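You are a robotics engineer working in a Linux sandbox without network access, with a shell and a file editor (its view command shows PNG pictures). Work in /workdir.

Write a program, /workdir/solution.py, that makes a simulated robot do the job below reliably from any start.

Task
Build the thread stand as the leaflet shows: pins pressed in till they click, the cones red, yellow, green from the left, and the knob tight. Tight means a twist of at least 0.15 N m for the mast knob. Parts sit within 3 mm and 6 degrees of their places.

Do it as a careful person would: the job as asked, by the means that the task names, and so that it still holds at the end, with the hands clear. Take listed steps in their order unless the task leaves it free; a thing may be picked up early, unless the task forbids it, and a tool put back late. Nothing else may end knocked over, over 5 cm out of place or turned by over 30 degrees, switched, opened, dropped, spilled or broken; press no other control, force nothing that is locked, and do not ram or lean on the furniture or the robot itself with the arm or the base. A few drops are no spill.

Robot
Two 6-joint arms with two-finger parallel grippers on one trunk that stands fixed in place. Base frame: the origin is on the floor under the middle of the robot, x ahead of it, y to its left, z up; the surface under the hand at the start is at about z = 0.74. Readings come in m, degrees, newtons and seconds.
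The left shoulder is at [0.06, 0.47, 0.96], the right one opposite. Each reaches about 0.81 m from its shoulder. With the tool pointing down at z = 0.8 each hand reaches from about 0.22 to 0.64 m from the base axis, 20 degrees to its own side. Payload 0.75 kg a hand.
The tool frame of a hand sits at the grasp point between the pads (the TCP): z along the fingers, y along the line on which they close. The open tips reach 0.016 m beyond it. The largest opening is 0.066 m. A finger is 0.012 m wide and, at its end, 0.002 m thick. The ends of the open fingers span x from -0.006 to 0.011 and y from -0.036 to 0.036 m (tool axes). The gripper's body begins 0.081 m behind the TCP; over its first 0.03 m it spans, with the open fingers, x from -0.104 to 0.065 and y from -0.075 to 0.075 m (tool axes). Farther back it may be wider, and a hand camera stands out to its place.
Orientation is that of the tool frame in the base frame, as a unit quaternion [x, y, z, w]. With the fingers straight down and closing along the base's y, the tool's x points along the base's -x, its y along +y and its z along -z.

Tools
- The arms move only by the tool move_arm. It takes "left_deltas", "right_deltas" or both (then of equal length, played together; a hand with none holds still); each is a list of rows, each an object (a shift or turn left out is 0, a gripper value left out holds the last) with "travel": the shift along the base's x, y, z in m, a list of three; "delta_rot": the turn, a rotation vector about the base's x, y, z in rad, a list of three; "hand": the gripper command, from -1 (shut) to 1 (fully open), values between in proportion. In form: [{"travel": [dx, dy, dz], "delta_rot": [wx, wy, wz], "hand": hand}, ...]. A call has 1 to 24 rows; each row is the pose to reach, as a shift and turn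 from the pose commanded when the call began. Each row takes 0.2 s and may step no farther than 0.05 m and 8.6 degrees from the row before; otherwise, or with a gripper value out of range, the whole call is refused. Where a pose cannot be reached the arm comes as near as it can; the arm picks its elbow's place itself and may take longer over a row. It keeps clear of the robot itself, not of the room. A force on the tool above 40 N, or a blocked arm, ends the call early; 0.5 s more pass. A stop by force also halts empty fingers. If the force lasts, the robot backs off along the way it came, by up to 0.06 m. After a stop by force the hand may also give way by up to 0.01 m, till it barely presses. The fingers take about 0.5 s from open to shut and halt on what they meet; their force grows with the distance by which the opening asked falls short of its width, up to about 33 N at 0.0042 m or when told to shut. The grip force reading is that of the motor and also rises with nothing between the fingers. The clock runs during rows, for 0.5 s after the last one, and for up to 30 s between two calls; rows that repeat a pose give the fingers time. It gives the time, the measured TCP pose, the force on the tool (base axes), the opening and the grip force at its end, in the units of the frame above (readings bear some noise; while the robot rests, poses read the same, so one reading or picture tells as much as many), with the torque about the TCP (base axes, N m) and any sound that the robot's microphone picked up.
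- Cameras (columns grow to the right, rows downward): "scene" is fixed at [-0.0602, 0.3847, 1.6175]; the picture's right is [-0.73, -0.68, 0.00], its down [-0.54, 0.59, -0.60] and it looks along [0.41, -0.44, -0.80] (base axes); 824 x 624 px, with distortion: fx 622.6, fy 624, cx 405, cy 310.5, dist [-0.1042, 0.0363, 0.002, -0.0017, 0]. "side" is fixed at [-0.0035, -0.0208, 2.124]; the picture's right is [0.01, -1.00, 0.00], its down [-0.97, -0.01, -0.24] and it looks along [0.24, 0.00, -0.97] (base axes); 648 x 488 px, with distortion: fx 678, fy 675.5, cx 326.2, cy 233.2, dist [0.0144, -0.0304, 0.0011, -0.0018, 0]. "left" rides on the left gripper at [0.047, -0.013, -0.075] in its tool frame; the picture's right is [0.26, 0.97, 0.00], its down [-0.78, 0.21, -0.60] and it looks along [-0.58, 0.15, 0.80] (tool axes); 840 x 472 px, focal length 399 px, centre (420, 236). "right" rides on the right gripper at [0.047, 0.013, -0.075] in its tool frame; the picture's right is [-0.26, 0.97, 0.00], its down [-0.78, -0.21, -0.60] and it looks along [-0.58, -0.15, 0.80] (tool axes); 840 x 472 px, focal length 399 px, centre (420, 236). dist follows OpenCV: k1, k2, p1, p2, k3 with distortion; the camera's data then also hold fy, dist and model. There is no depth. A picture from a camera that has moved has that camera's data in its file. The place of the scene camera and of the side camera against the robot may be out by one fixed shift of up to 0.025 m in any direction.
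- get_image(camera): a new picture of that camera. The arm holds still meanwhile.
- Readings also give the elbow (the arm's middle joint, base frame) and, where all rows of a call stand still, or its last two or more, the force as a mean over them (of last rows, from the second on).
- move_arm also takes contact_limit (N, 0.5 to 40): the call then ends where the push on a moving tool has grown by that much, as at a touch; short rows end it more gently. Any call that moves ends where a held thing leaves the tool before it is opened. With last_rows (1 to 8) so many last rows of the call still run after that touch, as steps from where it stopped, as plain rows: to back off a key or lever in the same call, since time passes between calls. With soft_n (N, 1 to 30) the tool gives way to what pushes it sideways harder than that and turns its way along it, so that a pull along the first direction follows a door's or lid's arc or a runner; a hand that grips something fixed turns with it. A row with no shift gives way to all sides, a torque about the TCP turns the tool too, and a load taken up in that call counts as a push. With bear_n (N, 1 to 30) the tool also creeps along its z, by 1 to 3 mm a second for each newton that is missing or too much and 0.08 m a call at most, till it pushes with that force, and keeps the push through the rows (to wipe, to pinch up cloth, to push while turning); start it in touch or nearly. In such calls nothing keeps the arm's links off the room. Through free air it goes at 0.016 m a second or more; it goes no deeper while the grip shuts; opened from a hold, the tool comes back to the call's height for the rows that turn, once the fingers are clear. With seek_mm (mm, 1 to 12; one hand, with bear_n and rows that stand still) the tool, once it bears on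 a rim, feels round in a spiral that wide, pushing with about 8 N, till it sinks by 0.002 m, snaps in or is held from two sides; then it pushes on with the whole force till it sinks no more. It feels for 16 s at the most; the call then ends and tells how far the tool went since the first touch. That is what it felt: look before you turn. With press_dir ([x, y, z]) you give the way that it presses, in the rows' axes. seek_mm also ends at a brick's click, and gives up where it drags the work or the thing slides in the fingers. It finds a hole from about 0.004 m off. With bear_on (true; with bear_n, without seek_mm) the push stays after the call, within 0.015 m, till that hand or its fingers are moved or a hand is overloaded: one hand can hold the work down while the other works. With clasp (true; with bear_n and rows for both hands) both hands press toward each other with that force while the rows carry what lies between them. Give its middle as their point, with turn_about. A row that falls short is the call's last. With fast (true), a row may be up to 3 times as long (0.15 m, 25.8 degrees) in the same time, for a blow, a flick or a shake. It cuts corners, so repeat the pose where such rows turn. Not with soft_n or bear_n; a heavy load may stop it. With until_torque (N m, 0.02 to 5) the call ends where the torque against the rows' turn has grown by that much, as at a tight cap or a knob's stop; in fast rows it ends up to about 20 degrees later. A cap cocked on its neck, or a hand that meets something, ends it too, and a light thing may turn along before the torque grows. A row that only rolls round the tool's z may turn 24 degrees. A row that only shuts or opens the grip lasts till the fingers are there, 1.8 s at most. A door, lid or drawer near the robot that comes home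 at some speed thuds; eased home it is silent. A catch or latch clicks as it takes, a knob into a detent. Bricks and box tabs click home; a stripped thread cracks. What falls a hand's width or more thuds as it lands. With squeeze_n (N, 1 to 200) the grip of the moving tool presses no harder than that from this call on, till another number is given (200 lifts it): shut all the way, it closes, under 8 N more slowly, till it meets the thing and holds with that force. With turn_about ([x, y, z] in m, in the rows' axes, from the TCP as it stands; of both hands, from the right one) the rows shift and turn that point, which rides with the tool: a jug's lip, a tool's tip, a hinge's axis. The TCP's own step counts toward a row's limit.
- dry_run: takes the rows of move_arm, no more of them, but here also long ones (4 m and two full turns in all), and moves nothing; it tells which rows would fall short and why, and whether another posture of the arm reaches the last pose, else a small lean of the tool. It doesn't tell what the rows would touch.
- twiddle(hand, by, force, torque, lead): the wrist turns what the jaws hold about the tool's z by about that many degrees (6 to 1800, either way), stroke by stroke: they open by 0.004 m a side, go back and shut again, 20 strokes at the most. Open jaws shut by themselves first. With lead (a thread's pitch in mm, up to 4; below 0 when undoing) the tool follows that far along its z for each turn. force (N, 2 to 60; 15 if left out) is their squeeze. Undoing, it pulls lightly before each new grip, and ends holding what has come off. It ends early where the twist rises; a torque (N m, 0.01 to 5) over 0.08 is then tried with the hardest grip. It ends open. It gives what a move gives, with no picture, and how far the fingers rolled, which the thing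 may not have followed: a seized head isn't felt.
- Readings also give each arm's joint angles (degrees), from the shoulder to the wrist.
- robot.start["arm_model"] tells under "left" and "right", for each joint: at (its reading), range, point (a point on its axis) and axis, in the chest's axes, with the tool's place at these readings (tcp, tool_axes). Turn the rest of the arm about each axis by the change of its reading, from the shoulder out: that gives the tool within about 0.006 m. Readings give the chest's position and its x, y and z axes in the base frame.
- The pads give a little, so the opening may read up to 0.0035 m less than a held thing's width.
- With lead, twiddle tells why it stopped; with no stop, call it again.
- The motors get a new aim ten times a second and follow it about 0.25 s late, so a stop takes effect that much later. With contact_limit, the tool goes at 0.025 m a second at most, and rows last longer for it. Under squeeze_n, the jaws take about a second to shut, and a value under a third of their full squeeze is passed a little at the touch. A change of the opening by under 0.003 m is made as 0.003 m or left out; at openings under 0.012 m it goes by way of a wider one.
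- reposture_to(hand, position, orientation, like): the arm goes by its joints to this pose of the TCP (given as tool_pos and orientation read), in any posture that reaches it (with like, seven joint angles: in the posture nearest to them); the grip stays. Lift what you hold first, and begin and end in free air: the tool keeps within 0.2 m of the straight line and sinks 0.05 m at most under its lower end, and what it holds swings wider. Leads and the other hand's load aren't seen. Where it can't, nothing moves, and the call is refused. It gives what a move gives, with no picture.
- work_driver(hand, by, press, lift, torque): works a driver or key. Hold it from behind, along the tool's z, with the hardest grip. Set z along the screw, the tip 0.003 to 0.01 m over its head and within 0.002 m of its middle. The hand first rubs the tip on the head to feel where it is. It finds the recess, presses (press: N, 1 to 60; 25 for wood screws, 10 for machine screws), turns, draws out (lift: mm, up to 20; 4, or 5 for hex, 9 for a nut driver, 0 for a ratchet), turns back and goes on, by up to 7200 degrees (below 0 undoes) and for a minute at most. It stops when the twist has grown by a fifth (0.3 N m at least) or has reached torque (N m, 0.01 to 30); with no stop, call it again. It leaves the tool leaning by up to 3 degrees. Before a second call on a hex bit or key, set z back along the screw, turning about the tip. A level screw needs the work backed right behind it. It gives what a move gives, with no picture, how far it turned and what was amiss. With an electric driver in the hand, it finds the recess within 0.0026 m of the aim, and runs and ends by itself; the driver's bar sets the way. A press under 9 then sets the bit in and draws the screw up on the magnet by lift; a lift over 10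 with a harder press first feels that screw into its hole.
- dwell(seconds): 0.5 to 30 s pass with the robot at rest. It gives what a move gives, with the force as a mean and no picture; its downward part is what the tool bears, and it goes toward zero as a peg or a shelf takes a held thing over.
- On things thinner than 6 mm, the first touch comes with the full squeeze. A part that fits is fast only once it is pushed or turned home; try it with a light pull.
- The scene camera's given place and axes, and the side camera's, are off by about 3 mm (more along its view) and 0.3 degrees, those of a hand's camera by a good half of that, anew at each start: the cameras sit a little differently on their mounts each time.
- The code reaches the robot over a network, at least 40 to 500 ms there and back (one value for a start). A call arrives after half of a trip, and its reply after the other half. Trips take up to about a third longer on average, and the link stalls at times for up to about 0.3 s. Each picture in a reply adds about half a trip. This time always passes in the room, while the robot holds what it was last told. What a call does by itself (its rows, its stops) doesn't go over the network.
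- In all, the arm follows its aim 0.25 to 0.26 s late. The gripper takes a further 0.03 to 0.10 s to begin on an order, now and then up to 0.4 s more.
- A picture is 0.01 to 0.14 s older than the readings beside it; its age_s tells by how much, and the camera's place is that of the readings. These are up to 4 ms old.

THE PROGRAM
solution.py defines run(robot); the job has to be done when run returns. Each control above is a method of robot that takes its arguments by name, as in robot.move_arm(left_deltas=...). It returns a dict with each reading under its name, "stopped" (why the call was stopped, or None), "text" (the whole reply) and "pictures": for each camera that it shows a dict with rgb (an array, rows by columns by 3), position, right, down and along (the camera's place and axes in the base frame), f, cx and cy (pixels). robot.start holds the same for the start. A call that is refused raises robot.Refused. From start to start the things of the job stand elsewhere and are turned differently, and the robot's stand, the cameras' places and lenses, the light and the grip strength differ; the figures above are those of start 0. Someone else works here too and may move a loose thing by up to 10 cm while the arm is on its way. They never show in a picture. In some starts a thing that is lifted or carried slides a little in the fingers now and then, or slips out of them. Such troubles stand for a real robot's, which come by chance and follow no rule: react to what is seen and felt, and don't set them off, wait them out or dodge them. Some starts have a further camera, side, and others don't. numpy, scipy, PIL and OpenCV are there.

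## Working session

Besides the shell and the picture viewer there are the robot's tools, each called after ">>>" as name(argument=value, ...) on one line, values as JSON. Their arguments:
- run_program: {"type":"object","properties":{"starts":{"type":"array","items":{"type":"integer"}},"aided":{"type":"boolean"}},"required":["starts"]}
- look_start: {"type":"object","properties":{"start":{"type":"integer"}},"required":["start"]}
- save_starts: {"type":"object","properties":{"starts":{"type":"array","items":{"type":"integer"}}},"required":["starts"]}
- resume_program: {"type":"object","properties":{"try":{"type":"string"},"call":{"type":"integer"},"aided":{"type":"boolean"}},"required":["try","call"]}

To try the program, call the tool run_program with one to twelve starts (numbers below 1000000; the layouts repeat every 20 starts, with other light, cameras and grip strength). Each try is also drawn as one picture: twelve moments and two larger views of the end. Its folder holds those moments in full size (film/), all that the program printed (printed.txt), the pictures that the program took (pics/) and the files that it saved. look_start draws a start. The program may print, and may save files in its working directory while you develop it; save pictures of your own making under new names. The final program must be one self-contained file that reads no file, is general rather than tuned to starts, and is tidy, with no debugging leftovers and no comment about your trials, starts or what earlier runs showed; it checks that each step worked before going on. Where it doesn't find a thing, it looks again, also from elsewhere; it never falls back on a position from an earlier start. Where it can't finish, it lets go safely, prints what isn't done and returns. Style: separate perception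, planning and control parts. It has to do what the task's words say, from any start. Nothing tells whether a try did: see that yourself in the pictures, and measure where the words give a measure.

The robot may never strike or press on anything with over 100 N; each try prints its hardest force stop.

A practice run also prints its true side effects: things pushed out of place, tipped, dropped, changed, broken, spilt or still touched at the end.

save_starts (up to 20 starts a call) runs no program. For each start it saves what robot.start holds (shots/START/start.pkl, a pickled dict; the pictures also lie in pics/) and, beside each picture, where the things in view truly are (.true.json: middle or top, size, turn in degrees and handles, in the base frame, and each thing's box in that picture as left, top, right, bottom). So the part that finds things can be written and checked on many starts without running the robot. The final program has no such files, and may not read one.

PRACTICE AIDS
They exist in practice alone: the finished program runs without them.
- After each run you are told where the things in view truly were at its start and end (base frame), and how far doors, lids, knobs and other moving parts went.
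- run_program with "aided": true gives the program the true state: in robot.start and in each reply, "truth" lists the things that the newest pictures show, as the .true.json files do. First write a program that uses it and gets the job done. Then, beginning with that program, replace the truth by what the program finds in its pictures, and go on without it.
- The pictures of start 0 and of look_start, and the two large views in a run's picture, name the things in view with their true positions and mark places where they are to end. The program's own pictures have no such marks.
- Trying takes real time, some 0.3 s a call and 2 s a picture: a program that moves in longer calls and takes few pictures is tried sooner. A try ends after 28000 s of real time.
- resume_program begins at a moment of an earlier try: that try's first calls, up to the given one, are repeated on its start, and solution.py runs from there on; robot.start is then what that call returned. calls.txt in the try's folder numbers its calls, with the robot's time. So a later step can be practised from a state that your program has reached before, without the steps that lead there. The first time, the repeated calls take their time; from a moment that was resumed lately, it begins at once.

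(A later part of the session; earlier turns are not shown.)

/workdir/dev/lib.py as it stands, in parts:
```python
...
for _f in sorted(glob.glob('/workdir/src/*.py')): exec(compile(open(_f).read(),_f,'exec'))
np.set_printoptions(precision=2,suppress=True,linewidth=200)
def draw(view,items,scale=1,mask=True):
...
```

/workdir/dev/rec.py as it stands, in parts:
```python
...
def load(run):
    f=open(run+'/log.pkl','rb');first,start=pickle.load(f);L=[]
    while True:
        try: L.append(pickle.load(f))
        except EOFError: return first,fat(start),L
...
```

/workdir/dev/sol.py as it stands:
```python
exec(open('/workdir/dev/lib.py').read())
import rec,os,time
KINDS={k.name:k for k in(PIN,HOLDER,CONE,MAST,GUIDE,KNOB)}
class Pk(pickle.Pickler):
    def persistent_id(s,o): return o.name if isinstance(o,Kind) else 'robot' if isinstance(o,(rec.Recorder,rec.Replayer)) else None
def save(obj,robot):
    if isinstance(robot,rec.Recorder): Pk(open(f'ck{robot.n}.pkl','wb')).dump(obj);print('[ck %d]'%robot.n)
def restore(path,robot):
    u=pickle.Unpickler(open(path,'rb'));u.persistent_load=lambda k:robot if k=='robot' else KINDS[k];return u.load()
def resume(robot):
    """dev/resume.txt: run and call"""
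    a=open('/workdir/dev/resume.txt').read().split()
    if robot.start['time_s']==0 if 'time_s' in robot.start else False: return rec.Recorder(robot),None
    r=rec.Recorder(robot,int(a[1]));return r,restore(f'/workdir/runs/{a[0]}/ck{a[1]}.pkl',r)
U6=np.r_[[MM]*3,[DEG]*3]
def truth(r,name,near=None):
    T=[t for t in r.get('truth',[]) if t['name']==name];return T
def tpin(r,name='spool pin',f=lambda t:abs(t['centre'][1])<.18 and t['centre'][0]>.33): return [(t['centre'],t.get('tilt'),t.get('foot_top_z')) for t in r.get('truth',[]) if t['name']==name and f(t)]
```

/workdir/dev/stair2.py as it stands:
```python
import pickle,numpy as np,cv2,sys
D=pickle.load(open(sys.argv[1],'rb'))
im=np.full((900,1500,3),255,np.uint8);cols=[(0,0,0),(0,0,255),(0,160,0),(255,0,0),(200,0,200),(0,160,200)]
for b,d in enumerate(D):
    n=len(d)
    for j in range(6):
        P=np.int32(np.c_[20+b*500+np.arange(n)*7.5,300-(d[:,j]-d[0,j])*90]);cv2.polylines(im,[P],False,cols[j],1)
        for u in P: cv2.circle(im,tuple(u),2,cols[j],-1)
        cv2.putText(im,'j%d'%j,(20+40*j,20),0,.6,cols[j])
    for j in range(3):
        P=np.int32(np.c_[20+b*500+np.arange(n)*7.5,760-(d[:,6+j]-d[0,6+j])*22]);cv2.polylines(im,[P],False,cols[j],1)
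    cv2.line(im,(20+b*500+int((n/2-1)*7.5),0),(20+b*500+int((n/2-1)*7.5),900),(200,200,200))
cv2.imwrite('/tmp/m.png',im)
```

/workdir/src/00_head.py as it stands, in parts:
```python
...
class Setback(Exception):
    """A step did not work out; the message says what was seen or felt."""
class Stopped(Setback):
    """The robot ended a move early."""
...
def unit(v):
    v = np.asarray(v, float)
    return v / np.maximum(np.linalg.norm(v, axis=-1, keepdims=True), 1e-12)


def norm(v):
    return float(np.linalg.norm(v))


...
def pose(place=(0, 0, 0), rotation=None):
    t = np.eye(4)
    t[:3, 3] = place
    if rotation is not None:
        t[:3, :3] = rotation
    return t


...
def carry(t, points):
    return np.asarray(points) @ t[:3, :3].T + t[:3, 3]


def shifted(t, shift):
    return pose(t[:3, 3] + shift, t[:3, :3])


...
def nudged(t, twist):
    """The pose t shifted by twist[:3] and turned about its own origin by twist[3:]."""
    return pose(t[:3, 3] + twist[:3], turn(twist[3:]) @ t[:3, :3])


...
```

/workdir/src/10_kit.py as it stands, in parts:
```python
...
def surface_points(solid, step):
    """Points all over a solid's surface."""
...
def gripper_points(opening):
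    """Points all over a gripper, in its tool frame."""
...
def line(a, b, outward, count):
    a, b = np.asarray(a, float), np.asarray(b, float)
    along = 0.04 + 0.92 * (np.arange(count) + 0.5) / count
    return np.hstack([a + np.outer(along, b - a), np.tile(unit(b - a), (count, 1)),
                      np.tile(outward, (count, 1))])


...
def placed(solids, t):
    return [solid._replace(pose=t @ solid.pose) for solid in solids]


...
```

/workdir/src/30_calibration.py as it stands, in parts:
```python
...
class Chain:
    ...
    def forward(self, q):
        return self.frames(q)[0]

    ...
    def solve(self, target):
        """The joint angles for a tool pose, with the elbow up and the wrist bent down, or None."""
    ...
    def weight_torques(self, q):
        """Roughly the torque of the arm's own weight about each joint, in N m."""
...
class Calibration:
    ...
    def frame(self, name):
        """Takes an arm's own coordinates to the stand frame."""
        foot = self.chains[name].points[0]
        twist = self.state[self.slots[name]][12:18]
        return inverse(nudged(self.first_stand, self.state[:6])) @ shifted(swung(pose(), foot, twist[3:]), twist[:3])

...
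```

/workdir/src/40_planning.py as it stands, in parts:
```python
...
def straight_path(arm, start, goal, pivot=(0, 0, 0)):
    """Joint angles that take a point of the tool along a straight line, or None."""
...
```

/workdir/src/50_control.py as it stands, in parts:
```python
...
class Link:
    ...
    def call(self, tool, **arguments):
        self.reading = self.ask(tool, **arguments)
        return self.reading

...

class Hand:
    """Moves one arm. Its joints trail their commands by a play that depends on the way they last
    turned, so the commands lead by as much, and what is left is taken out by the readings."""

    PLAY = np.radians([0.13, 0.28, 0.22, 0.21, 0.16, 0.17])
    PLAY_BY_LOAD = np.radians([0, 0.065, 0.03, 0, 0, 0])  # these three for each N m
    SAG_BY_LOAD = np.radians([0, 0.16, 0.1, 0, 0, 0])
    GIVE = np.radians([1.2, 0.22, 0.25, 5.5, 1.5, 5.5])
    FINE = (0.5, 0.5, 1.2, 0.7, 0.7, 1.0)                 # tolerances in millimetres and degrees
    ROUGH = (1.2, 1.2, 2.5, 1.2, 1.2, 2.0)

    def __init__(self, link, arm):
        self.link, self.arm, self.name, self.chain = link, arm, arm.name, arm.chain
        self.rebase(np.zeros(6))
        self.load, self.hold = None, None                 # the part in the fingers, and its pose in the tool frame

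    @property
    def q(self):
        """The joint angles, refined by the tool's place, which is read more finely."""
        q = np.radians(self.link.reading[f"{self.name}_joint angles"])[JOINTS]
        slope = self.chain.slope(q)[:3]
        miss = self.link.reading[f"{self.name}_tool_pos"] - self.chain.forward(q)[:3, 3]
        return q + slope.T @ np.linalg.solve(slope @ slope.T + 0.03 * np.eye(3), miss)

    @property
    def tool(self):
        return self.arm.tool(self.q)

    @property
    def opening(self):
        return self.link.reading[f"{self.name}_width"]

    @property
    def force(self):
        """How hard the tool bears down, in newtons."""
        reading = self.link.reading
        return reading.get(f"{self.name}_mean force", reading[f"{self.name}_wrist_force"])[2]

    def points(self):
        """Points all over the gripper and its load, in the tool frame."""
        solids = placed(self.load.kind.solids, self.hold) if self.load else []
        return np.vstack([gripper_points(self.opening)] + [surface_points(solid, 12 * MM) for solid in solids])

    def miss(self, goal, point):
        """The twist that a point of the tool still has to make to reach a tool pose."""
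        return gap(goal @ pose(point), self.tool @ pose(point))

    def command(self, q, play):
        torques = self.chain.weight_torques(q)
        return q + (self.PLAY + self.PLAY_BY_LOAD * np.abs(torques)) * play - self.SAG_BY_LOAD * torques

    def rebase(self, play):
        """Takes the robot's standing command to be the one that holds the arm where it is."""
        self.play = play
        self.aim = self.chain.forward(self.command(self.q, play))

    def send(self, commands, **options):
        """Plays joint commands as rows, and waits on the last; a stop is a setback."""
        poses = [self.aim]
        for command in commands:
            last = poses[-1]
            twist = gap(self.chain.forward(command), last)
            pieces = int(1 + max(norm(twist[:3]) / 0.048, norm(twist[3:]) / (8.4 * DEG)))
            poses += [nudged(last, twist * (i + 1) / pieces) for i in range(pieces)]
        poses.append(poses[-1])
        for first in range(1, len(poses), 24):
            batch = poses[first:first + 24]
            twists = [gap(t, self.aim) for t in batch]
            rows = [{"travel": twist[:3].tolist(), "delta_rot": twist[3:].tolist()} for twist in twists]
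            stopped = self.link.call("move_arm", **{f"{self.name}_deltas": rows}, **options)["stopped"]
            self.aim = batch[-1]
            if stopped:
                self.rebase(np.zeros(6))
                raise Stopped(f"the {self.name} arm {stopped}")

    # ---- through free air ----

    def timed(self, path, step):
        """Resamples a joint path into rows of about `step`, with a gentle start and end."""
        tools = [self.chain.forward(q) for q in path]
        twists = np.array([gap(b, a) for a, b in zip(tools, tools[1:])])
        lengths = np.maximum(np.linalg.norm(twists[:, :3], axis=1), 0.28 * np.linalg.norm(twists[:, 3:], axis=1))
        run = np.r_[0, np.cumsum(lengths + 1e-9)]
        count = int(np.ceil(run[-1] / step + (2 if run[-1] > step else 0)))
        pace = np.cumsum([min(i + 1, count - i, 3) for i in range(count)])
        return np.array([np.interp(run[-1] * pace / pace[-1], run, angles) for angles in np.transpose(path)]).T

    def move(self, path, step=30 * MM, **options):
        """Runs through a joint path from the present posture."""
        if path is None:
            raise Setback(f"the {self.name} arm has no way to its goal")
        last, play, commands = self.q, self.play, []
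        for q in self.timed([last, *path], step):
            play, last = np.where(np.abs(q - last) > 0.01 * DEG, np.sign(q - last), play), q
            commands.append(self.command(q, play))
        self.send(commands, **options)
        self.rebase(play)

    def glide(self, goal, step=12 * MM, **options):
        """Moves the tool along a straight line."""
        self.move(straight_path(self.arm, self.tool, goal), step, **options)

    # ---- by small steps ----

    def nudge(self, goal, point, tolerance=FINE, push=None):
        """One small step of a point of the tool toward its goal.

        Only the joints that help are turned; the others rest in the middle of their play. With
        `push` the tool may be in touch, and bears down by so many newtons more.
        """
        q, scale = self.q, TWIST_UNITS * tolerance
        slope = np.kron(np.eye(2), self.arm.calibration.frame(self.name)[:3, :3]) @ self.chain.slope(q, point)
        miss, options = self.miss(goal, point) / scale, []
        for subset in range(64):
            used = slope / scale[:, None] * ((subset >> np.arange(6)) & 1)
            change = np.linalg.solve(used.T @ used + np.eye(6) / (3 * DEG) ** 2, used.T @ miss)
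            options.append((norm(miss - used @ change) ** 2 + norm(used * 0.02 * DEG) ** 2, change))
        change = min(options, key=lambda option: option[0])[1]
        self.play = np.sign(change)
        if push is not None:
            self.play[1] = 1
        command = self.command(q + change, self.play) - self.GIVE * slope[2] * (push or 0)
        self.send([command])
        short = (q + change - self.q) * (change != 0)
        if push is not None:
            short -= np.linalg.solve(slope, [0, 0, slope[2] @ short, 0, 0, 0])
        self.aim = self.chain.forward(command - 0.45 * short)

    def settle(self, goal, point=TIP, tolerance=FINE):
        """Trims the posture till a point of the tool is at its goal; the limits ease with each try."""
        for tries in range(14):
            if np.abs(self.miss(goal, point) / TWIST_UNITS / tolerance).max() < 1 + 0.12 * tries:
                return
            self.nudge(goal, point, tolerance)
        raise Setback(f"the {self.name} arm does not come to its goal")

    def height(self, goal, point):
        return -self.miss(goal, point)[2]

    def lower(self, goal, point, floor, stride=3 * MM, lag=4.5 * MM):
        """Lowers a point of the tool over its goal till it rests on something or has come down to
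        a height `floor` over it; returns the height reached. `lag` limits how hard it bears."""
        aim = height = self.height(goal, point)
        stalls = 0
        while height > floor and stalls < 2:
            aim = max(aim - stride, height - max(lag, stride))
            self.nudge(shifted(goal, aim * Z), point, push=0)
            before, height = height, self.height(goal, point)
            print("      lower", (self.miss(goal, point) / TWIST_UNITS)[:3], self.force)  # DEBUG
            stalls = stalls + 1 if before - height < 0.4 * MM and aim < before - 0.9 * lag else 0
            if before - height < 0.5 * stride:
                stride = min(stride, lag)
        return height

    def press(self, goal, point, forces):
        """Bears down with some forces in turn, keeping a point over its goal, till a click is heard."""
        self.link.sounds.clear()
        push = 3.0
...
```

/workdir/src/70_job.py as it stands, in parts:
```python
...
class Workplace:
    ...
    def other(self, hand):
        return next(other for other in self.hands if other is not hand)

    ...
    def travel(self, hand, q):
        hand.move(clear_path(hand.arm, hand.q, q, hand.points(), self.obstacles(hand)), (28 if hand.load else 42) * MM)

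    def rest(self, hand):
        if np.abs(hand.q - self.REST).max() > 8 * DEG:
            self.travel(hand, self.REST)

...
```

View /tmp/m.png

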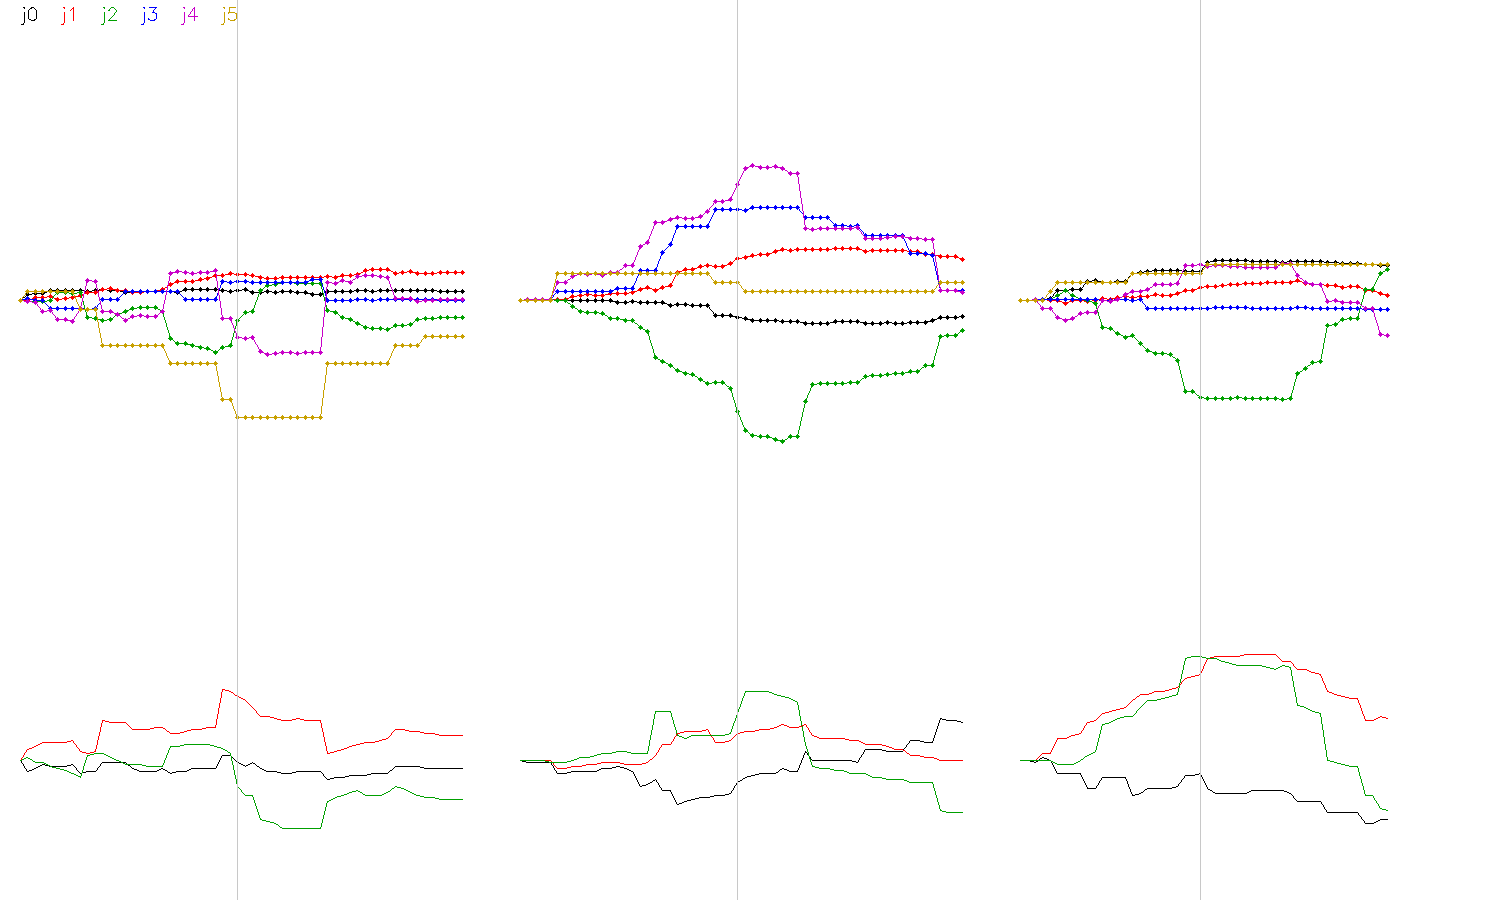

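```bash
cd /workdir; cat > dev/exp.py <<'E'
import sys;sys.path.insert(0,'/workdir/dev')
from sol import *
def run(robot):
    robot,w=resume(robot);w.link.sounds=[]
    for h in w.hands: h.rebase(h.play)
    h=w.hands[1];w.rest(w.hands[0])
    D=[]
    def go(rows):
        r=h.link.call('move_arm',right_deltas=[{'travel':list(map(float,v))} for v in rows]);return np.r_[h.q/DEG,np.array(r['right_tool_pos'])*1000,r['right_wrist_force'],r['right_wrist_torque']]
    for q in ([55,37,56,0,74,0],[45,20,85,0,73,0]):
        w.travel(h,np.radians(q));b=np.radians(q[0]);R=np.array([np.cos(b),np.sin(b),0]);T=np.cross(Z,R)
        go([-Z*.005*i for i in range(1,7)])
        for k,sh in enumerate([0*R,0*R,0*R,.6*R,.6*R,.6*R,.6*T,.6*T,.6*T]):
            go([Z*.012*i+sh*MM for i in (1,2,3,4)])
            d=[go([-Z*v*MM for v in (10,20,28,33,36)])]
            for i in range(6): d.append(go([-Z*.002]))
            d=np.array(d);p=d[:,6:9];p0=p[0] if k==0 else p0
            print(k,'r',(p-p0)@R,'t',(p-p0)@T,'z',(p-p0)[:,2]);D.append(d)
        w.rest(h)
    pickle.dump(D,open('D.pkl','wb'))
E
sed -i 's/precision=2/precision=2/' dev/lib.py
```

```text
(no output)
```

>>> resume_program(try="010_start0", call=43)

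```text
start 0: the program ran to its end; ended at 252 s after 150 calls; force stops 0; side effects: none; picture: runs/022_start0/film.png
truly, at the start (base frame, m): cone holder middle [0.345, -0.22, 0.764], turned -90.0 degrees; serger cone middle [0.412, 0.172, 0.801], turned -51.0 degrees; cone holder middle [0.383, -0.287, 0.764], turned 86.0 degrees; serger cone middle [0.518, 0.277, 0.801], turned 43.0 degrees; cone holder middle [0.345, -0.36, 0.764], turned -90.0 degrees; serger cone middle [0.29, 0.2, 0.801], turned -90.0 degrees; square mast middle [0.43, -0.288, 0.766], turned 2.0 degrees; thread guide middle [0.509, -0.285, 0.763], turned 90.0 degrees; spool pin middle [0.27, -0.22, 0.795], turned -90.0 degrees; spool pin middle [0.27, -0.28, 0.795], turned -90.0 degrees; spool pin middle [0.27, -0.34, 0.795], turned -90.0 degrees; mast knob middle [0.262, 0.267, 0.757], turned 21.0 degrees; stand base middle [0.372, -0.02, 0.772], turned -90.0 degrees; cone stand board middle [0.38, -0.02, 0.751], turned -90.0 degrees; thread stand leaflet middle [0.625, -0.02, 0.883], turned -90.0 degrees
truly, at the end (base frame, m): cone holder middle [0.345, -0.22, 0.764], turned -90.0 degrees; serger cone middle [0.412, 0.172, 0.801], turned -51.0 degrees; cone holder middle [0.383, -0.287, 0.764], turned 86.0 degrees; serger cone middle [0.518, 0.277, 0.801], turned 43.0 degrees; cone holder middle [0.345, -0.36, 0.764], turned -90.0 degrees; serger cone middle [0.29, 0.2, 0.801], turned -90.0 degrees; square mast middle [0.43, -0.288, 0.766], turned 2.0 degrees; thread guide middle [0.509, -0.285, 0.763], turned 90.0 degrees; spool pin middle [0.27, -0.22, 0.795], turned -90.0 degrees; spool pin middle [0.27, -0.28, 0.795], turned -90.0 degrees;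 spool pin middle [0.27, -0.34, 0.795], turned -90.0 degrees; mast knob middle [0.262, 0.267, 0.757], turned 21.0 degrees; orange t-shirt middle [0.371, 0.526, 0.777], its own corners (two of the hem, then the upper outer ends) [[0.375, 0.447, 0.746], [0.367, 0.519, 0.746], [0.469, 0.575, 0.746], [0.294, 0.471, 0.746]], the middle of its top edge [0.394, 0.61, 0.75], 20% lying open; dryer basket middle [0.38, 0.523, 0.785], turned 0.0 degrees
0 r [ 0.   -0.44 -0.86 -0.5  -0.83 -0.58  0.22] t [ 0.   -0.07  0.01  0.02 -0.21 -0.04  0.03] z [ 0.  -2.7 -5.5 -5.7 -8.2 -8.6 -9.9]
1 r [-0.28 -0.58 -0.22 -0.72 -0.14  0.22  0.02] t [ 0.05 -0.04 -0.03 -0.02  0.02  0.03  0.14] z [ -1.7  -4.7  -4.8  -7.   -7.5  -7.7 -10.1]
2 r [0.52 0.22 0.8  0.61 0.28 1.05 1.05] t [ 0.12  0.03  0.07  0.18 -0.05  0.25  0.25] z [-0.6 -2.9 -2.9 -5.1 -7.4 -7.5 -9.4]
3 r [2.02 1.69 1.55 2.02 0.8  0.86 0.64] t [ 0.07  0.21  0.23  0.07  0.07 -0.01 -0.04] z [  2.   -0.9  -2.1  -4.4  -7.6  -9.6 -11.9]
4 r [1.07 1.27 2.24 1.83 0.56 1.14 1.66] t [ 0.39  0.28  0.11  0.18 -0.1  -0.06  0.07] z [ -1.9  -2.6  -3.8  -5.5 -10.1 -10.2 -10.3]
5 r [1.33 2.08 1.97 1.41 2.05 2.52 2.11] t [ 0.2  -0.01  0.16  0.25  0.21  0.06  0.13] z [-2.2 -2.4 -4.2 -6.7 -7.1 -7.7 -9.6]
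6 r [2.35 1.97 1.25 1.47 1.11 1.38 1.33] t [0.3  0.16 0.14 0.17 0.16 0.11 0.2 ] z [ -0.3  -3.3  -7.   -7.1  -9.2 -10.3 -12.6]
7 r [1.16 1.13 0.57 0.93 1.85 1.88 1.77] t [0.08 0.3  0.4  0.41 0.32 0.46 0.26] z [ -3.4  -5.   -8.1  -8.2  -8.   -9.5 -11.7]
8 r [2.2  2.26 1.88 1.32 0.76 1.26 2.02] t [0.69 0.61 0.46 0.56 0.66 0.64 0.43] z [ -0.8  -2.7  -5.5  -8.3 -10.5 -10.9 -11.3]
0 r [0.   0.78 1.27 1.13 1.56 1.48 1.56] t [ 0.   -0.07 -0.    0.28  0.14  0.21  0.28] z [  0.   -2.8  -6.   -7.5 -10.1 -11.3 -13.6]
1 r [1.84 1.7  1.34 1.77 2.12 2.19 2.26] t [0.28 0.28 0.35 0.35 0.42 0.35 0.42] z [ -0.7  -2.4  -4.4  -7.1  -9.2 -10.5 -12.1]
2 r [1.91 1.91 1.06 0.99 1.48 1.2  1.56] t [0.64 0.35 0.49 0.71 0.49 0.49 0.42] z [ -1.1  -2.6  -5.5  -7.   -9.3 -11.6 -14.1]
3 r [2.12 2.19 2.4  2.05 1.98 1.7  2.55] t [0.57 0.64 0.57 0.49 0.57 0.42 0.57] z [ -0.5  -2.8  -4.9  -7.3  -9.4 -10.6 -13.5]
4 r [2.05 2.12 2.47 2.47 2.62 2.62 2.47] t [0.64 0.57 0.92 0.49 0.35 0.78 0.64] z [ -2.   -2.5  -5.   -5.9  -9.  -11.2 -12.5]
5 r [3.11 2.97 2.97 3.04 3.25 3.18 3.25] t [0.42 0.42 0.28 0.49 0.42 0.49 0.57] z [ -0.8  -3.2  -4.7  -6.9  -8.5 -10.9 -13.2]
6 r [3.61 3.61 3.68 4.03 4.31 3.32 3.46] t [0.92 1.06 1.13 1.06 1.34 1.2  1.2 ] z [ -1.7  -2.8  -4.8  -6.3  -8.6 -12.1 -13.6]
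7 r [3.96 2.69 3.32 3.68 3.68 3.39 3.68] t [2.55 2.4  2.47 2.55 2.55 2.4  2.4 ] z [ -0.4  -3.5  -5.2  -7.2  -9.1 -10.1 -12.8]
8 r [3.54 4.03 4.03 4.24 3.11 2.97 3.32] t [2.69 2.76 2.76 2.69 2.69 2.55 2.76] z [ -1.   -2.9  -4.4  -6.5  -9.2 -10.5 -13.2]
```

```bash
cd /workdir; python3 - <<'E'
import pickle,numpy as np
np.set_printoptions(precision=2,suppress=True,linewidth=200)
D=pickle.load(open('runs/022_start0/D.pkl','rb'))
for d in D: print('pitch',d[:,1]+d[:,2]+d[:,4],'j0',d[[0,-1],0],'j3',d[[0,3,-1],3],'j5',d[[0,3,-1],5],'Fz',d[:,11].round(0))
print(np.diff(D[4][:,[1,2,4]],axis=0).T);print(np.diff(D[5][:,[1,2,4]],axis=0).T);print(np.diff(D[13][:,[1,2,4]],axis=0).T)
E
```

```text
pitch [167.34 167.37 167.44 167.27 167.36 167.21 167.07] j0 [55.04 55.02] j3 [-0.29 -0.2  -0.2 ] j5 [-0.2 -0.2 -0.2] Fz [3. 4. 3. 4. 3. 3. 5.]
pitch [167.53 167.57 167.48 167.47 167.29 167.21 167.18] j0 [55.02 55.02] j3 [-0.19 -0.2  -0.19] j5 [-0.2 -0.2 -0.2] Fz [4. 3. 3. 3. 3. 3. 3.]
pitch [167.4  167.43 167.25 167.26 167.29 167.09 167.  ] j0 [55.02 55.03] j3 [-0.19 -0.19 -0.19] j5 [-0.2 -0.2 -0.2] Fz [4. 4. 4. 4. 3. 3. 5.]
pitch [167.16 167.18 167.16 167.03 167.3  167.21 167.22] j0 [55.02 55.01] j3 [-0.19 -0.19 -0.2 ] j5 [-0.2 -0.2 -0.2] Fz [4. 5. 4. 5. 3. 4. 4.]
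pitch [167.46 167.39 167.23 167.22 167.5  167.29 167.18] j0 [55.05 55.02] j3 [-0.18 -0.19 -0.19] j5 [-0.2 -0.2 -0.2] Fz [3. 1. 3. 3. 3. 4. 2.]
pitch [167.63 167.39 167.36 167.38 167.23 167.07 167.13] j0 [55.03 55.02] j3 [-0.19 -0.19 -0.19] j5 [-0.2 -0.2 -0.2] Fz [4. 4. 4. 4. 4. 4. 4.]
pitch [167.44 167.44 167.53 167.46 167.52 167.38 167.31] j0 [55.04 55.03] j3 [-0.19 -0.19 -0.19] j5 [-0.2 -0.2 -0.2] Fz [3. 3. 3. 4. 3. 4. 4.]
pitch [167.71 167.63 167.71 167.61 167.33 167.3  167.24] j0 [55.02 55.03] j3 [-0.19 -0.18 -0.19] j5 [-0.2 -0.2 -0.2] Fz [4. 3. 3. 3. 4. 4. 4.]
pitch [167.46 167.41 167.44 167.53 167.58 167.45 167.18] j0 [55.09 55.07] j3 [-0.2  -0.21 -0.21] j5 [-0.2 -0.2 -0.2] Fz [4. 3. 4. 3. 3. 3. 3.]
pitch [177.1  177.16 177.09 177.06 177.12 177.11 177.02] j0 [45.   45.03] j3 [-0.5  -0.49 -0.49] j5 [0.3 0.3 0.3] Fz [3. 4. 4. 5. 3. 4. 4.]
pitch [177.13 177.1  177.03 177.13 177.14 177.2  177.08] j0 [45.03 45.04] j3 [-0.49 -0.49 -0.48] j5 [0.3 0.3 0.3] Fz [4. 4. 3. 3. 3. 4. 3.]
pitch [177.09 177.06 177.1  177.08 177.16 177.1  177.17] j0 [45.05 45.01] j3 [-0.42 -0.39 -0.4 ] j5 [0.3 0.3 0.3] Fz [4. 3. 3. 4. 4. 4. 3.]
pitch [177.09 177.06 177.02 177.11 177.14 177.12 177.1 ] j0 [45.02 45.02] j3 [-0.39 -0.39 -0.39] j5 [0.2 0.2 0.2] Fz [5. 4. 4. 4. 4. 4. 3.]
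pitch [177.12 177.09 177.02 177.04 177.21 177.08 177.07] j0 [45.03 45.03] j3 [-0.39 -0.39 -0.39] j5 [0.2 0.2 0.2] Fz [4. 4. 5. 4. 3. 4. 5.]
pitch [177.11 177.04 177.03 177.07 177.04 177.08 177.06] j0 [45.01 45.02] j3 [-0.4  -0.39 -0.39] j5 [0.2 0.2 0.2] Fz [4. 4. 4. 3. 4. 4. 4.]
pitch [177.18 177.09 177.05 176.98 177.01 177.14 177.19] j0 [45.08 45.11] j3 [-0.41 -0.4  -0.4 ] j5 [0.3 0.3 0.3] Fz [4. 5. 4. 4. 4. 4. 4.]
pitch [177.07 177.2  177.13 177.03 177.06 177.06 177.05] j0 [45.28 45.27] j3 [-0.41 -0.41 -0.41] j5 [0.4 0.4 0.4] Fz [3. 4. 3. 4. 4. 4. 4.]
pitch [177.17 177.23 177.12 176.99 177.17 177.07 177.14] j0 [45.3 45.3] j3 [-0.4 -0.4 -0.4] j5 [0.5 0.5 0.5] Fz [4. 4. 4. 4. 3. 4. 4.]
[[ 0.02  0.13 -0.04  0.03  0.    0.02]
 [ 0.11  0.01  0.41  0.78  0.05 -0.01]
 [-0.2  -0.31 -0.37 -0.53 -0.26 -0.12]]
[[-0.01 -0.02 -0.02  0.02  0.01  0.02]
 [ 0.08  0.38  0.52  0.07  0.12  0.33]
 [-0.31 -0.41 -0.47 -0.24 -0.29 -0.28]]
[[ 0.01  0.18  0.05  0.34  0.04  0.07]
 [ 0.08  0.22  0.09  0.1   0.37  0.16]
 [-0.12 -0.48 -0.13 -0.27 -0.54 -0.25]]
```

```bash
cd /workdir; cat > dev/exp.py <<'E'
import sys;sys.path.insert(0,'/workdir/dev')
from sol import *
def run(robot):
    robot,w=resume(robot);w.link.sounds=[]
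    for h in w.hands: h.rebase(h.play)
    h=w.hands[1];w.rest(w.hands[0])
    w.travel(h,np.radians([55,35,60,0,75,0]));D=[]
    def go(*rows):
        r=h.link.call('move_arm',right_deltas=[{'travel':[0,0,z*MM],'delta_rot':[0,0,a*DEG]} for a,z in rows]);return np.r_[h.q/DEG,np.array(r['right_tool_pos'])*1000,r['right_wrist_force'],r['right_wrist_torque']]
    # A: far and back; B: the same again; C: small rolls with a shift and back
    for p in range(2):
        d=[];at=0
        for i in range(30):
            go((-8-at,0));at=i*.07;d.append(go((8+at,0)))
        go((-at,0));D.append(np.array(d))
    d=[]
    for i in range(30): d.append(go((.07,1.5),(.07,0),(.07,1.5),(.07,0)))
    D.append(np.array(d))
    pickle.dump(D,open('D.pkl','wb'))
E
```

```text
(no output)
```

>>> resume_program(try="010_start0", call=43)

```text
start 0: the program ran to its end; ended at 239 s after 153 calls; force stops 0; side effects: none; picture: runs/023_start0/film.png
truly, at the start (base frame, m): cone holder middle [0.345, -0.22, 0.764], turned -90.0 degrees; serger cone middle [0.412, 0.172, 0.801], turned -51.0 degrees; cone holder middle [0.383, -0.287, 0.764], turned 86.0 degrees; serger cone middle [0.518, 0.277, 0.801], turned 43.0 degrees; cone holder middle [0.345, -0.36, 0.764], turned -90.0 degrees; serger cone middle [0.29, 0.2, 0.801], turned -90.0 degrees; square mast middle [0.43, -0.288, 0.766], turned 2.0 degrees; thread guide middle [0.509, -0.285, 0.763], turned 90.0 degrees; spool pin middle [0.27, -0.22, 0.795], turned -90.0 degrees; spool pin middle [0.27, -0.28, 0.795], turned -90.0 degrees; spool pin middle [0.27, -0.34, 0.795], turned -90.0 degrees; mast knob middle [0.262, 0.267, 0.757], turned 21.0 degrees; stand base middle [0.372, -0.02,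 0.772], turned -90.0 degrees; cone stand board middle [0.38, -0.02, 0.751], turned -90.0 degrees; thread stand leaflet middle [0.625, -0.02, 0.883], turned -90.0 degrees
truly, at the end (base frame, m): cone holder middle [0.345, -0.22, 0.764], turned -90.0 degrees; serger cone middle [0.412, 0.172, 0.801], turned -51.0 degrees; cone holder middle [0.383, -0.287, 0.764], turned 86.0 degrees; serger cone middle [0.518, 0.277, 0.801], turned 43.0 degrees; cone holder middle [0.345, -0.36, 0.764], turned -90.0 degrees; serger cone middle [0.29, 0.2, 0.801], turned -90.0 degrees; square mast middle [0.43, -0.288, 0.766], turned 2.0 degrees; thread guide middle [0.509, -0.285, 0.763], turned 90.0 degrees; spool pin middle [0.27, -0.22, 0.795], turned -90.0 degrees; spool pin middle [0.27, -0.28, 0.795], turned -90.0 degrees; spool pin middle [0.27, -0.34, 0.795], turned -90.0 degrees; mast knob middle [0.262, 0.267, 0.757], turned 21.0 degrees; stand base middle [0.372, -0.02, 0.772], turned -90.0 degrees; cone stand board middle [0.38, -0.02, 0.751], turned -90.0 degrees; thread stand leaflet middle [0.625, -0.02, 0.883], turned -90.0 degrees; orange t-shirt middle [0.371, 0.526, 0.777], its own corners (two of the hem, then the upper outer ends) [[0.375, 0.447, 0.746], [0.367, 0.519, 0.746], [0.469, 0.575, 0.746], [0.294, 0.471, 0.746]], the middle of its top edge [0.394, 0.61, 0.75], 20% lying open
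```

```bash
cd /workdir; sed -i 's/\*7.5/*14/g' dev/stair2.py; python3 dev/stair2.py runs/023_start0/D.pkl
```

```text
(no output)
```

View /tmp/m.png

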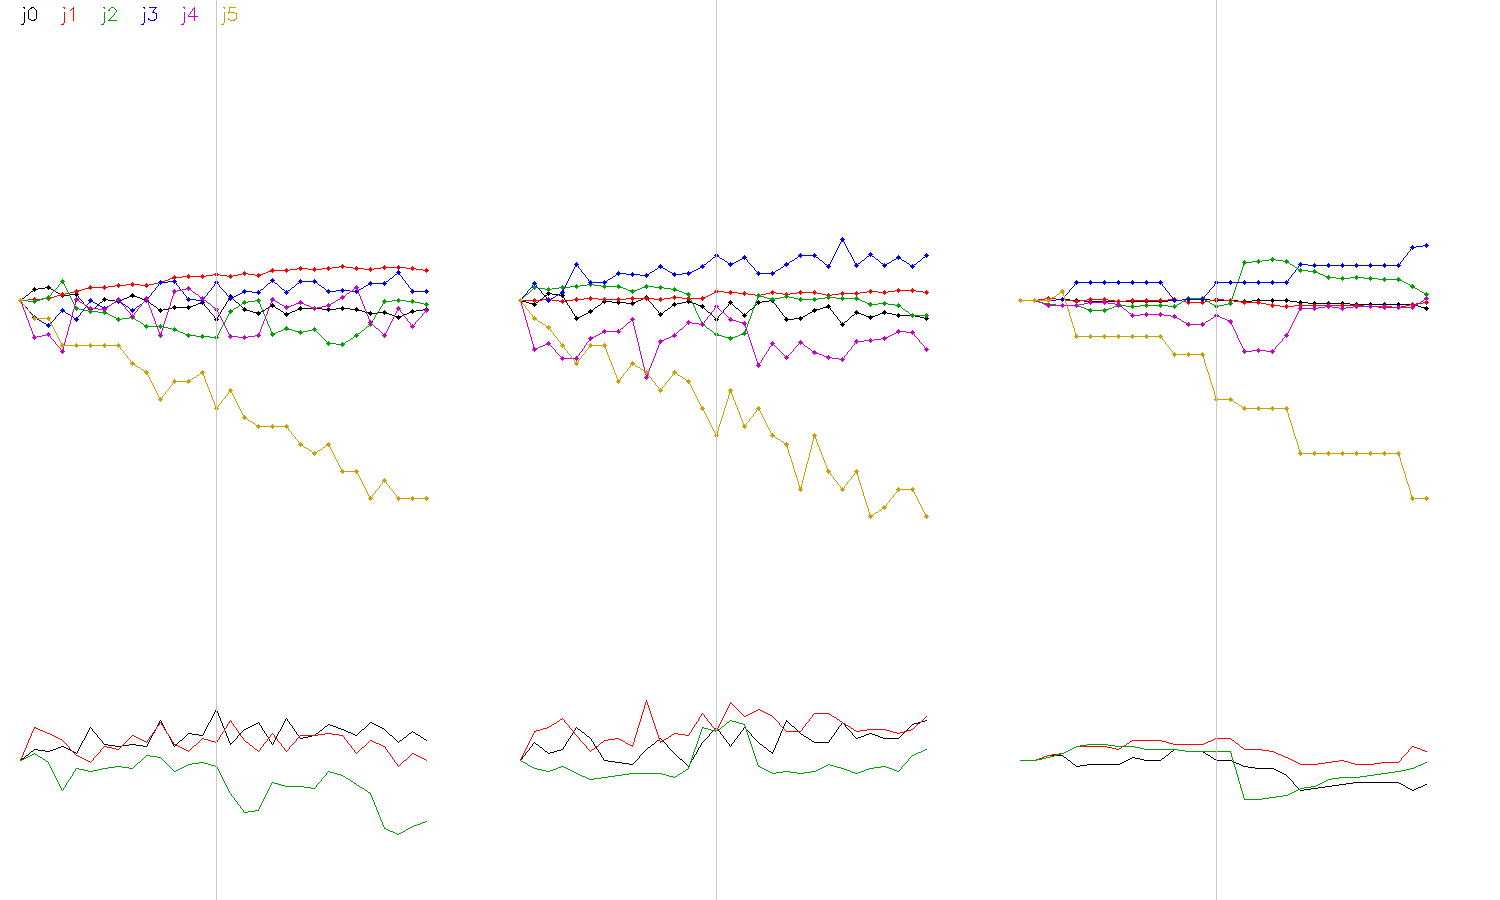

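```bash
cd /workdir; python3 - <<'E'
s=open('src/50_control.py').read()
i=s.index('class Hand:')
s=s[:i]+'''class Hand:
    """Moves one arm. Its joints trail their commands by a play that depends on the way they last
    turned, so the commands lead by as much, and what is left is taken out by the readings."""

    PLAY = np.radians([0.14, 0.35, 0.22, 0.21, 0.17, 0.18])
    PLAY_BY_LOAD = np.radians([0, 0.07, 0.03, 0, 0, 0])   # these three for each N m
    SAG_BY_LOAD = np.radians([0, 0.16, 0.1, 0, 0, 0])
    GIVE = np.radians([1.2, 0.22, 0.25, 5.5, 1.5, 5.5])
    GRID = np.stack(np.meshgrid(*[np.linspace(-1, 1, 13)] * 3), -1).reshape(-1, 3)

    def __init__(self, link, arm):
        self.link, self.arm, self.name, self.chain = link, arm, arm.name, arm.chain
        self.aim = self.command(self.q, 0)                # the standing command to the joints
        self.load, self.hold = None, None                 # the part in the fingers, and its pose in the tool frame

    @property
    def q(self):
        """The joint angles, refined by the tool's place, which is read more finely."""
        q = np.radians(self.link.reading[f"{self.name}_joint angles"])[JOINTS]
        slope = self.chain.slope(q)[:3]
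        miss = self.link.reading[f"{self.name}_tool_pos"] - self.chain.forward(q)[:3, 3]
        return q + slope.T @ np.linalg.solve(slope @ slope.T + 0.03 * np.eye(3), miss)

    @property
    def tool(self):
        return self.arm.tool(self.q)

    @property
    def opening(self):
        return self.link.reading[f"{self.name}_width"]

    @property
    def force(self):
        """How hard the tool seems to bear down, in newtons; friction in the joints adds to it."""
        reading = self.link.reading
        return reading.get(f"{self.name}_mean force", reading[f"{self.name}_wrist_force"])[2]

    def points(self):
        """Points all over the gripper and its load, in the tool frame."""
        solids = placed(self.load.kind.solids, self.hold) if self.load else []
        return np.vstack([gripper_points(self.opening)] + [surface_points(solid, 12 * MM) for solid in solids])

    def miss(self, goal, point):
        """The shift that a point of the tool still has to make to lie as it does at a tool pose."""
        return carry(goal, point) - carry(self.tool, point)

    def height(self, goal, point):
        return -self.miss(goal, point)[2]

    def slope(self, point):
        return np.kron(np.eye(2), self.arm.calibration.frame(self.name)[:3, :3]) @ self.chain.slope(self.q, point)

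    def play(self, q):
        return self.PLAY + self.PLAY_BY_LOAD * np.abs(self.chain.weight_torques(q))

    def command(self, q, way):
        """The command that holds a posture after the joints have turned forward (1) or back (-1)."""
        return q + self.play(q) * way - self.SAG_BY_LOAD * self.chain.weight_torques(q)

    def send(self, poses, **options):
        """Plays the rows from one commanded pose through some more, and waits on the last."""
        steps = poses[:1]
        for start, end in zip(poses, poses[1:]):
            twist = gap(end, start)
            pieces = int(1 + max(norm(twist[:3]) / 0.048, norm(twist[3:]) / (8.4 * DEG)))
            steps += [nudged(start, twist * (i + 1) / pieces) for i in range(pieces)]
        steps.append(steps[-1])
        for first in range(1, len(steps), 24):
            twists = [gap(t, steps[first - 1]) for t in steps[first:first + 24]]
            rows = [{"travel": twist[:3].tolist(), "delta_rot": twist[3:].tolist()} for twist in twists]
            stopped = self.link.call("move_arm", **{f"{self.name}_deltas": rows}, **options)["stopped"]
            if stopped:
                self.aim = self.command(self.q, 0)
                raise Stopped(f"the {self.name} arm {stopped}")

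    def aim_at(self, commands, **options):
        self.send([self.chain.forward(command) for command in [self.aim, *commands]], **options)
        self.aim = commands[-1]

    def set_fingers(self, opening, squeeze=200):
        row = {"hand": float(np.clip(2 * opening / FULL_OPENING - 1, -1, 1))}
        self.link.call("move_arm", **{f"{self.name}_deltas": [row, row]}, squeeze_n=squeeze)

    # ---- through free air ----

    def timed(self, path, step):
        """Resamples a joint path into rows of about `step`, with a gentle start and end."""
        tools = [self.chain.forward(q) for q in path]
        twists = np.array([gap(b, a) for a, b in zip(tools, tools[1:])])
        lengths = np.maximum(np.linalg.norm(twists[:, :3], axis=1), 0.28 * np.linalg.norm(twists[:, 3:], axis=1))
        run = np.r_[0, np.cumsum(lengths + 1e-9)]
        count = int(np.ceil(run[-1] / step + (2 if run[-1] > step else 0)))
        pace = np.cumsum([min(i + 1, count - i, 3) for i in range(count)])
        return np.array([np.interp(run[-1] * pace / pace[-1], run, angles) for angles in np.transpose(path)]).T

    def move(self, path, step=30 * MM, **options):
        """Runs through a joint path from the present posture."""
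        if path is None:
            raise Setback(f"the {self.name} arm has no way to its goal")
        last, way, commands = self.q, np.zeros(6), []
        for q in self.timed([last, *path], step):
            way, last = np.where(np.abs(q - last) > 0.01 * DEG, np.sign(q - last), way), q
            commands.append(self.command(q, way))
        self.aim_at(commands, **options)
        self.aim = self.aim + np.abs(way) * (self.q - last)

    def glide(self, goal, step=12 * MM, **options):
        """Moves the tool along a straight line."""
        self.move(straight_path(self.arm, self.tool, goal), step, **options)

    # ---- by small steps ----

    def steer(self, goal, point, push=None):
        """One small step of a point of the tool toward its goal.

        The robot follows turns only coarsely, so the command is just shifted, by as much as takes
        up the play of the joints concerned. With `push` the tool may be in touch, and the step is
        planned for bearing down with so many newtons.
        """
        q, slope, want = self.q, self.slope(point), self.miss(goal, point)
        follow, give, play = np.linalg.inv(slope)[:, :3], self.GIVE * slope[2], self.play(q)
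        lead, shift = self.aim - self.command(q, 0) + give * (push or 0), want
        for span in np.array([9, 2.4, 0.6]) * MM:
            shifts = shift + span * self.GRID
            leads = lead + shifts @ follow.T
            turns = leads - np.clip(leads, -play, play)
            errors = np.c_[(turns @ slope[:3].T - want) * [1, 1, 0.4], 0.04 * turns, 0.06 * (shifts - want)]
            best = np.argmin((errors ** 2).sum(1))
            shift = shifts[best]
        self.send([pose(), pose(shift @ self.arm.calibration.frame(self.name)[:3, :3])])
        turned = self.q - q
        short = turns[best] - turned
        if push is not None:
            short -= give * (slope[2] @ short) / (slope[2] @ give)
        self.aim = self.aim + follow @ shift - 0.6 * short
        if push is None:
            self.aim = np.where(np.abs(turned) > 0.15 * DEG, self.command(self.q, np.sign(turned)), self.aim)

    def approach(self, goal, point, way=Z, tolerance=0.7 * MM):
        """Brings a point of the tool to its goal with a run-up from the side `way`."""
        across = unit(np.cross(Z, carry(goal, point) - self.arm.shoulder))
        for tries in range(4):
            self.glide(shifted(goal, 19 * MM * way + 3 * MM * across), 8 * MM)
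            self.glide(shifted(goal, 9 * MM * way + 1 * MM * across), 5 * MM)
            for distance, aside in ((5, 0.4), (2.3, 0), (0, 0)):
                self.steer(shifted(goal, (distance * way + aside * across) * MM), point)
                self.trace.append(self.miss(goal, point))  # DEBUG
            if norm(np.cross(self.miss(goal, point), way)) < tolerance * (1 + tries / 3):
                return
'''
open('src/50_control.py','w').write(s)
E
cat > dev/exp.py <<'E'
import sys;sys.path.insert(0,'/workdir/dev')
from sol import *
def run(robot):
    robot,w=resume(robot);w.link.sounds=[]
    for h in w.hands: h.aim=h.command(h.q,0)
    g=np.random.default_rng(0)
    for h,q in ((1,[55,45,52,0,68,0]),(1,[45,22,85,0,73,0]),(0,[-50,35,62,10,75,20]),(1,[20,-15,125,0,70,0])):
        h=w.hands[h];w.rest(w.other(h));w.travel(h,np.radians(q)-[0,.1,0,0,-.1,0]);t0=h.tool;R=unit((t0[:3,3]-h.arm.shoulder)*[1,1,0]);B=np.array([R,np.cross(Z,R),Z]);E=[]
        for k in range(6):
            goal=shifted(t0,g.normal(size=3)*2*MM);h.trace=[];h.approach(goal,TIP,tolerance=1)
            for d in (2,4,6): h.steer(shifted(goal,-d*MM*Z),TIP);h.trace.append(h.miss(goal,TIP))
            E.append(-np.array(h.trace)@B.T/MM)
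        E=np.array(E);print(q,'r',E[...,0].mean(0),E[...,0].std(0),'t',E[...,1].mean(0),E[...,1].std(0),'z',E[...,2].mean(0),E[...,2].std(0))
E
```

```text
(no output)
```

>>> resume_program(try="010_start0", call=43)

```text
start 0: the program crashed; ended at 84 s after 0 calls; force stops 0; side effects: none; picture: runs/024_start0/film.png
truly, at the start (base frame, m): cone holder middle [0.345, -0.22, 0.764], turned -90.0 degrees; serger cone middle [0.412, 0.172, 0.801], turned -51.0 degrees; cone holder middle [0.383, -0.287, 0.764], turned 86.0 degrees; serger cone middle [0.518, 0.277, 0.801], turned 43.0 degrees; cone holder middle [0.345, -0.36, 0.764], turned -90.0 degrees; serger cone middle [0.29, 0.2, 0.801], turned -90.0 degrees; square mast middle [0.43, -0.288, 0.766], turned 2.0 degrees; thread guide middle [0.509, -0.285, 0.763], turned 90.0 degrees; spool pin middle [0.27, -0.22, 0.795], turned -90.0 degrees; spool pin middle [0.27, -0.28, 0.795], turned -90.0 degrees; spool pin middle [0.27, -0.34, 0.795], turned -90.0 degrees; mast knob middle [0.262, 0.267, 0.757], turned 21.0 degrees; stand base middle [0.372, -0.02, 0.772], turned -90.0 degrees; cone stand board middle [0.38, -0.02, 0.751], turned -90.0 degrees; thread stand leaflet middle [0.625, -0.02, 0.883], turned -90.0 degrees
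truly, at the end (base frame, m): cone holder middle [0.345, -0.22, 0.764], turned -90.0 degrees; serger cone middle [0.412, 0.172, 0.801], turned -51.0 degrees; cone holder middle [0.383, -0.287, 0.764], turned 86.0 degrees; serger cone middle [0.518, 0.277, 0.801], turned 43.0 degrees; cone holder middle [0.345, -0.36, 0.764], turned -90.0 degrees; serger cone middle [0.29, 0.2, 0.801], turned -90.0 degrees; square mast middle [0.43, -0.288, 0.766], turned 2.0 degrees; thread guide middle [0.509, -0.285, 0.763], turned 90.0 degrees; spool pin middle [0.27, -0.22, 0.795], turned -90.0 degrees; spool pin middle [0.27, -0.28, 0.795], turned -90.0 degrees; spool pin middle [0.27, -0.34, 0.795], turned -90.0 degrees; mast knob middle [0.262, 0.267, 0.757], turned 21.0 degrees; orange t-shirt middle [0.371, 0.526, 0.777], its own corners (two of the hem, then the upper outer ends) [[0.375, 0.447, 0.746], [0.367, 0.519, 0.746], [0.469, 0.575, 0.746], [0.294, 0.471, 0.746]], the middle of its top edge [0.394, 0.61, 0.75], 20% lying open; dryer basket middle [0.38, 0.523, 0.785], turned 0.0 degrees; cone stand board middle [0.38, -0.02, 0.751], turned -90.0 degrees; stand base middle [0.372, -0.02, 0.772], turned -90.0 degrees
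Traceback (most recent call last):
  File "<string>", line 5, in run
  File "/workdir/src/50_control.py", line 90, in command
    return q + self.play(q) * way - self.SAG_BY_LOAD * self.chain.weight_torques(q)
               ~~~~~~~~~^^^
TypeError: 'numpy.ndarray' object is not callable
```

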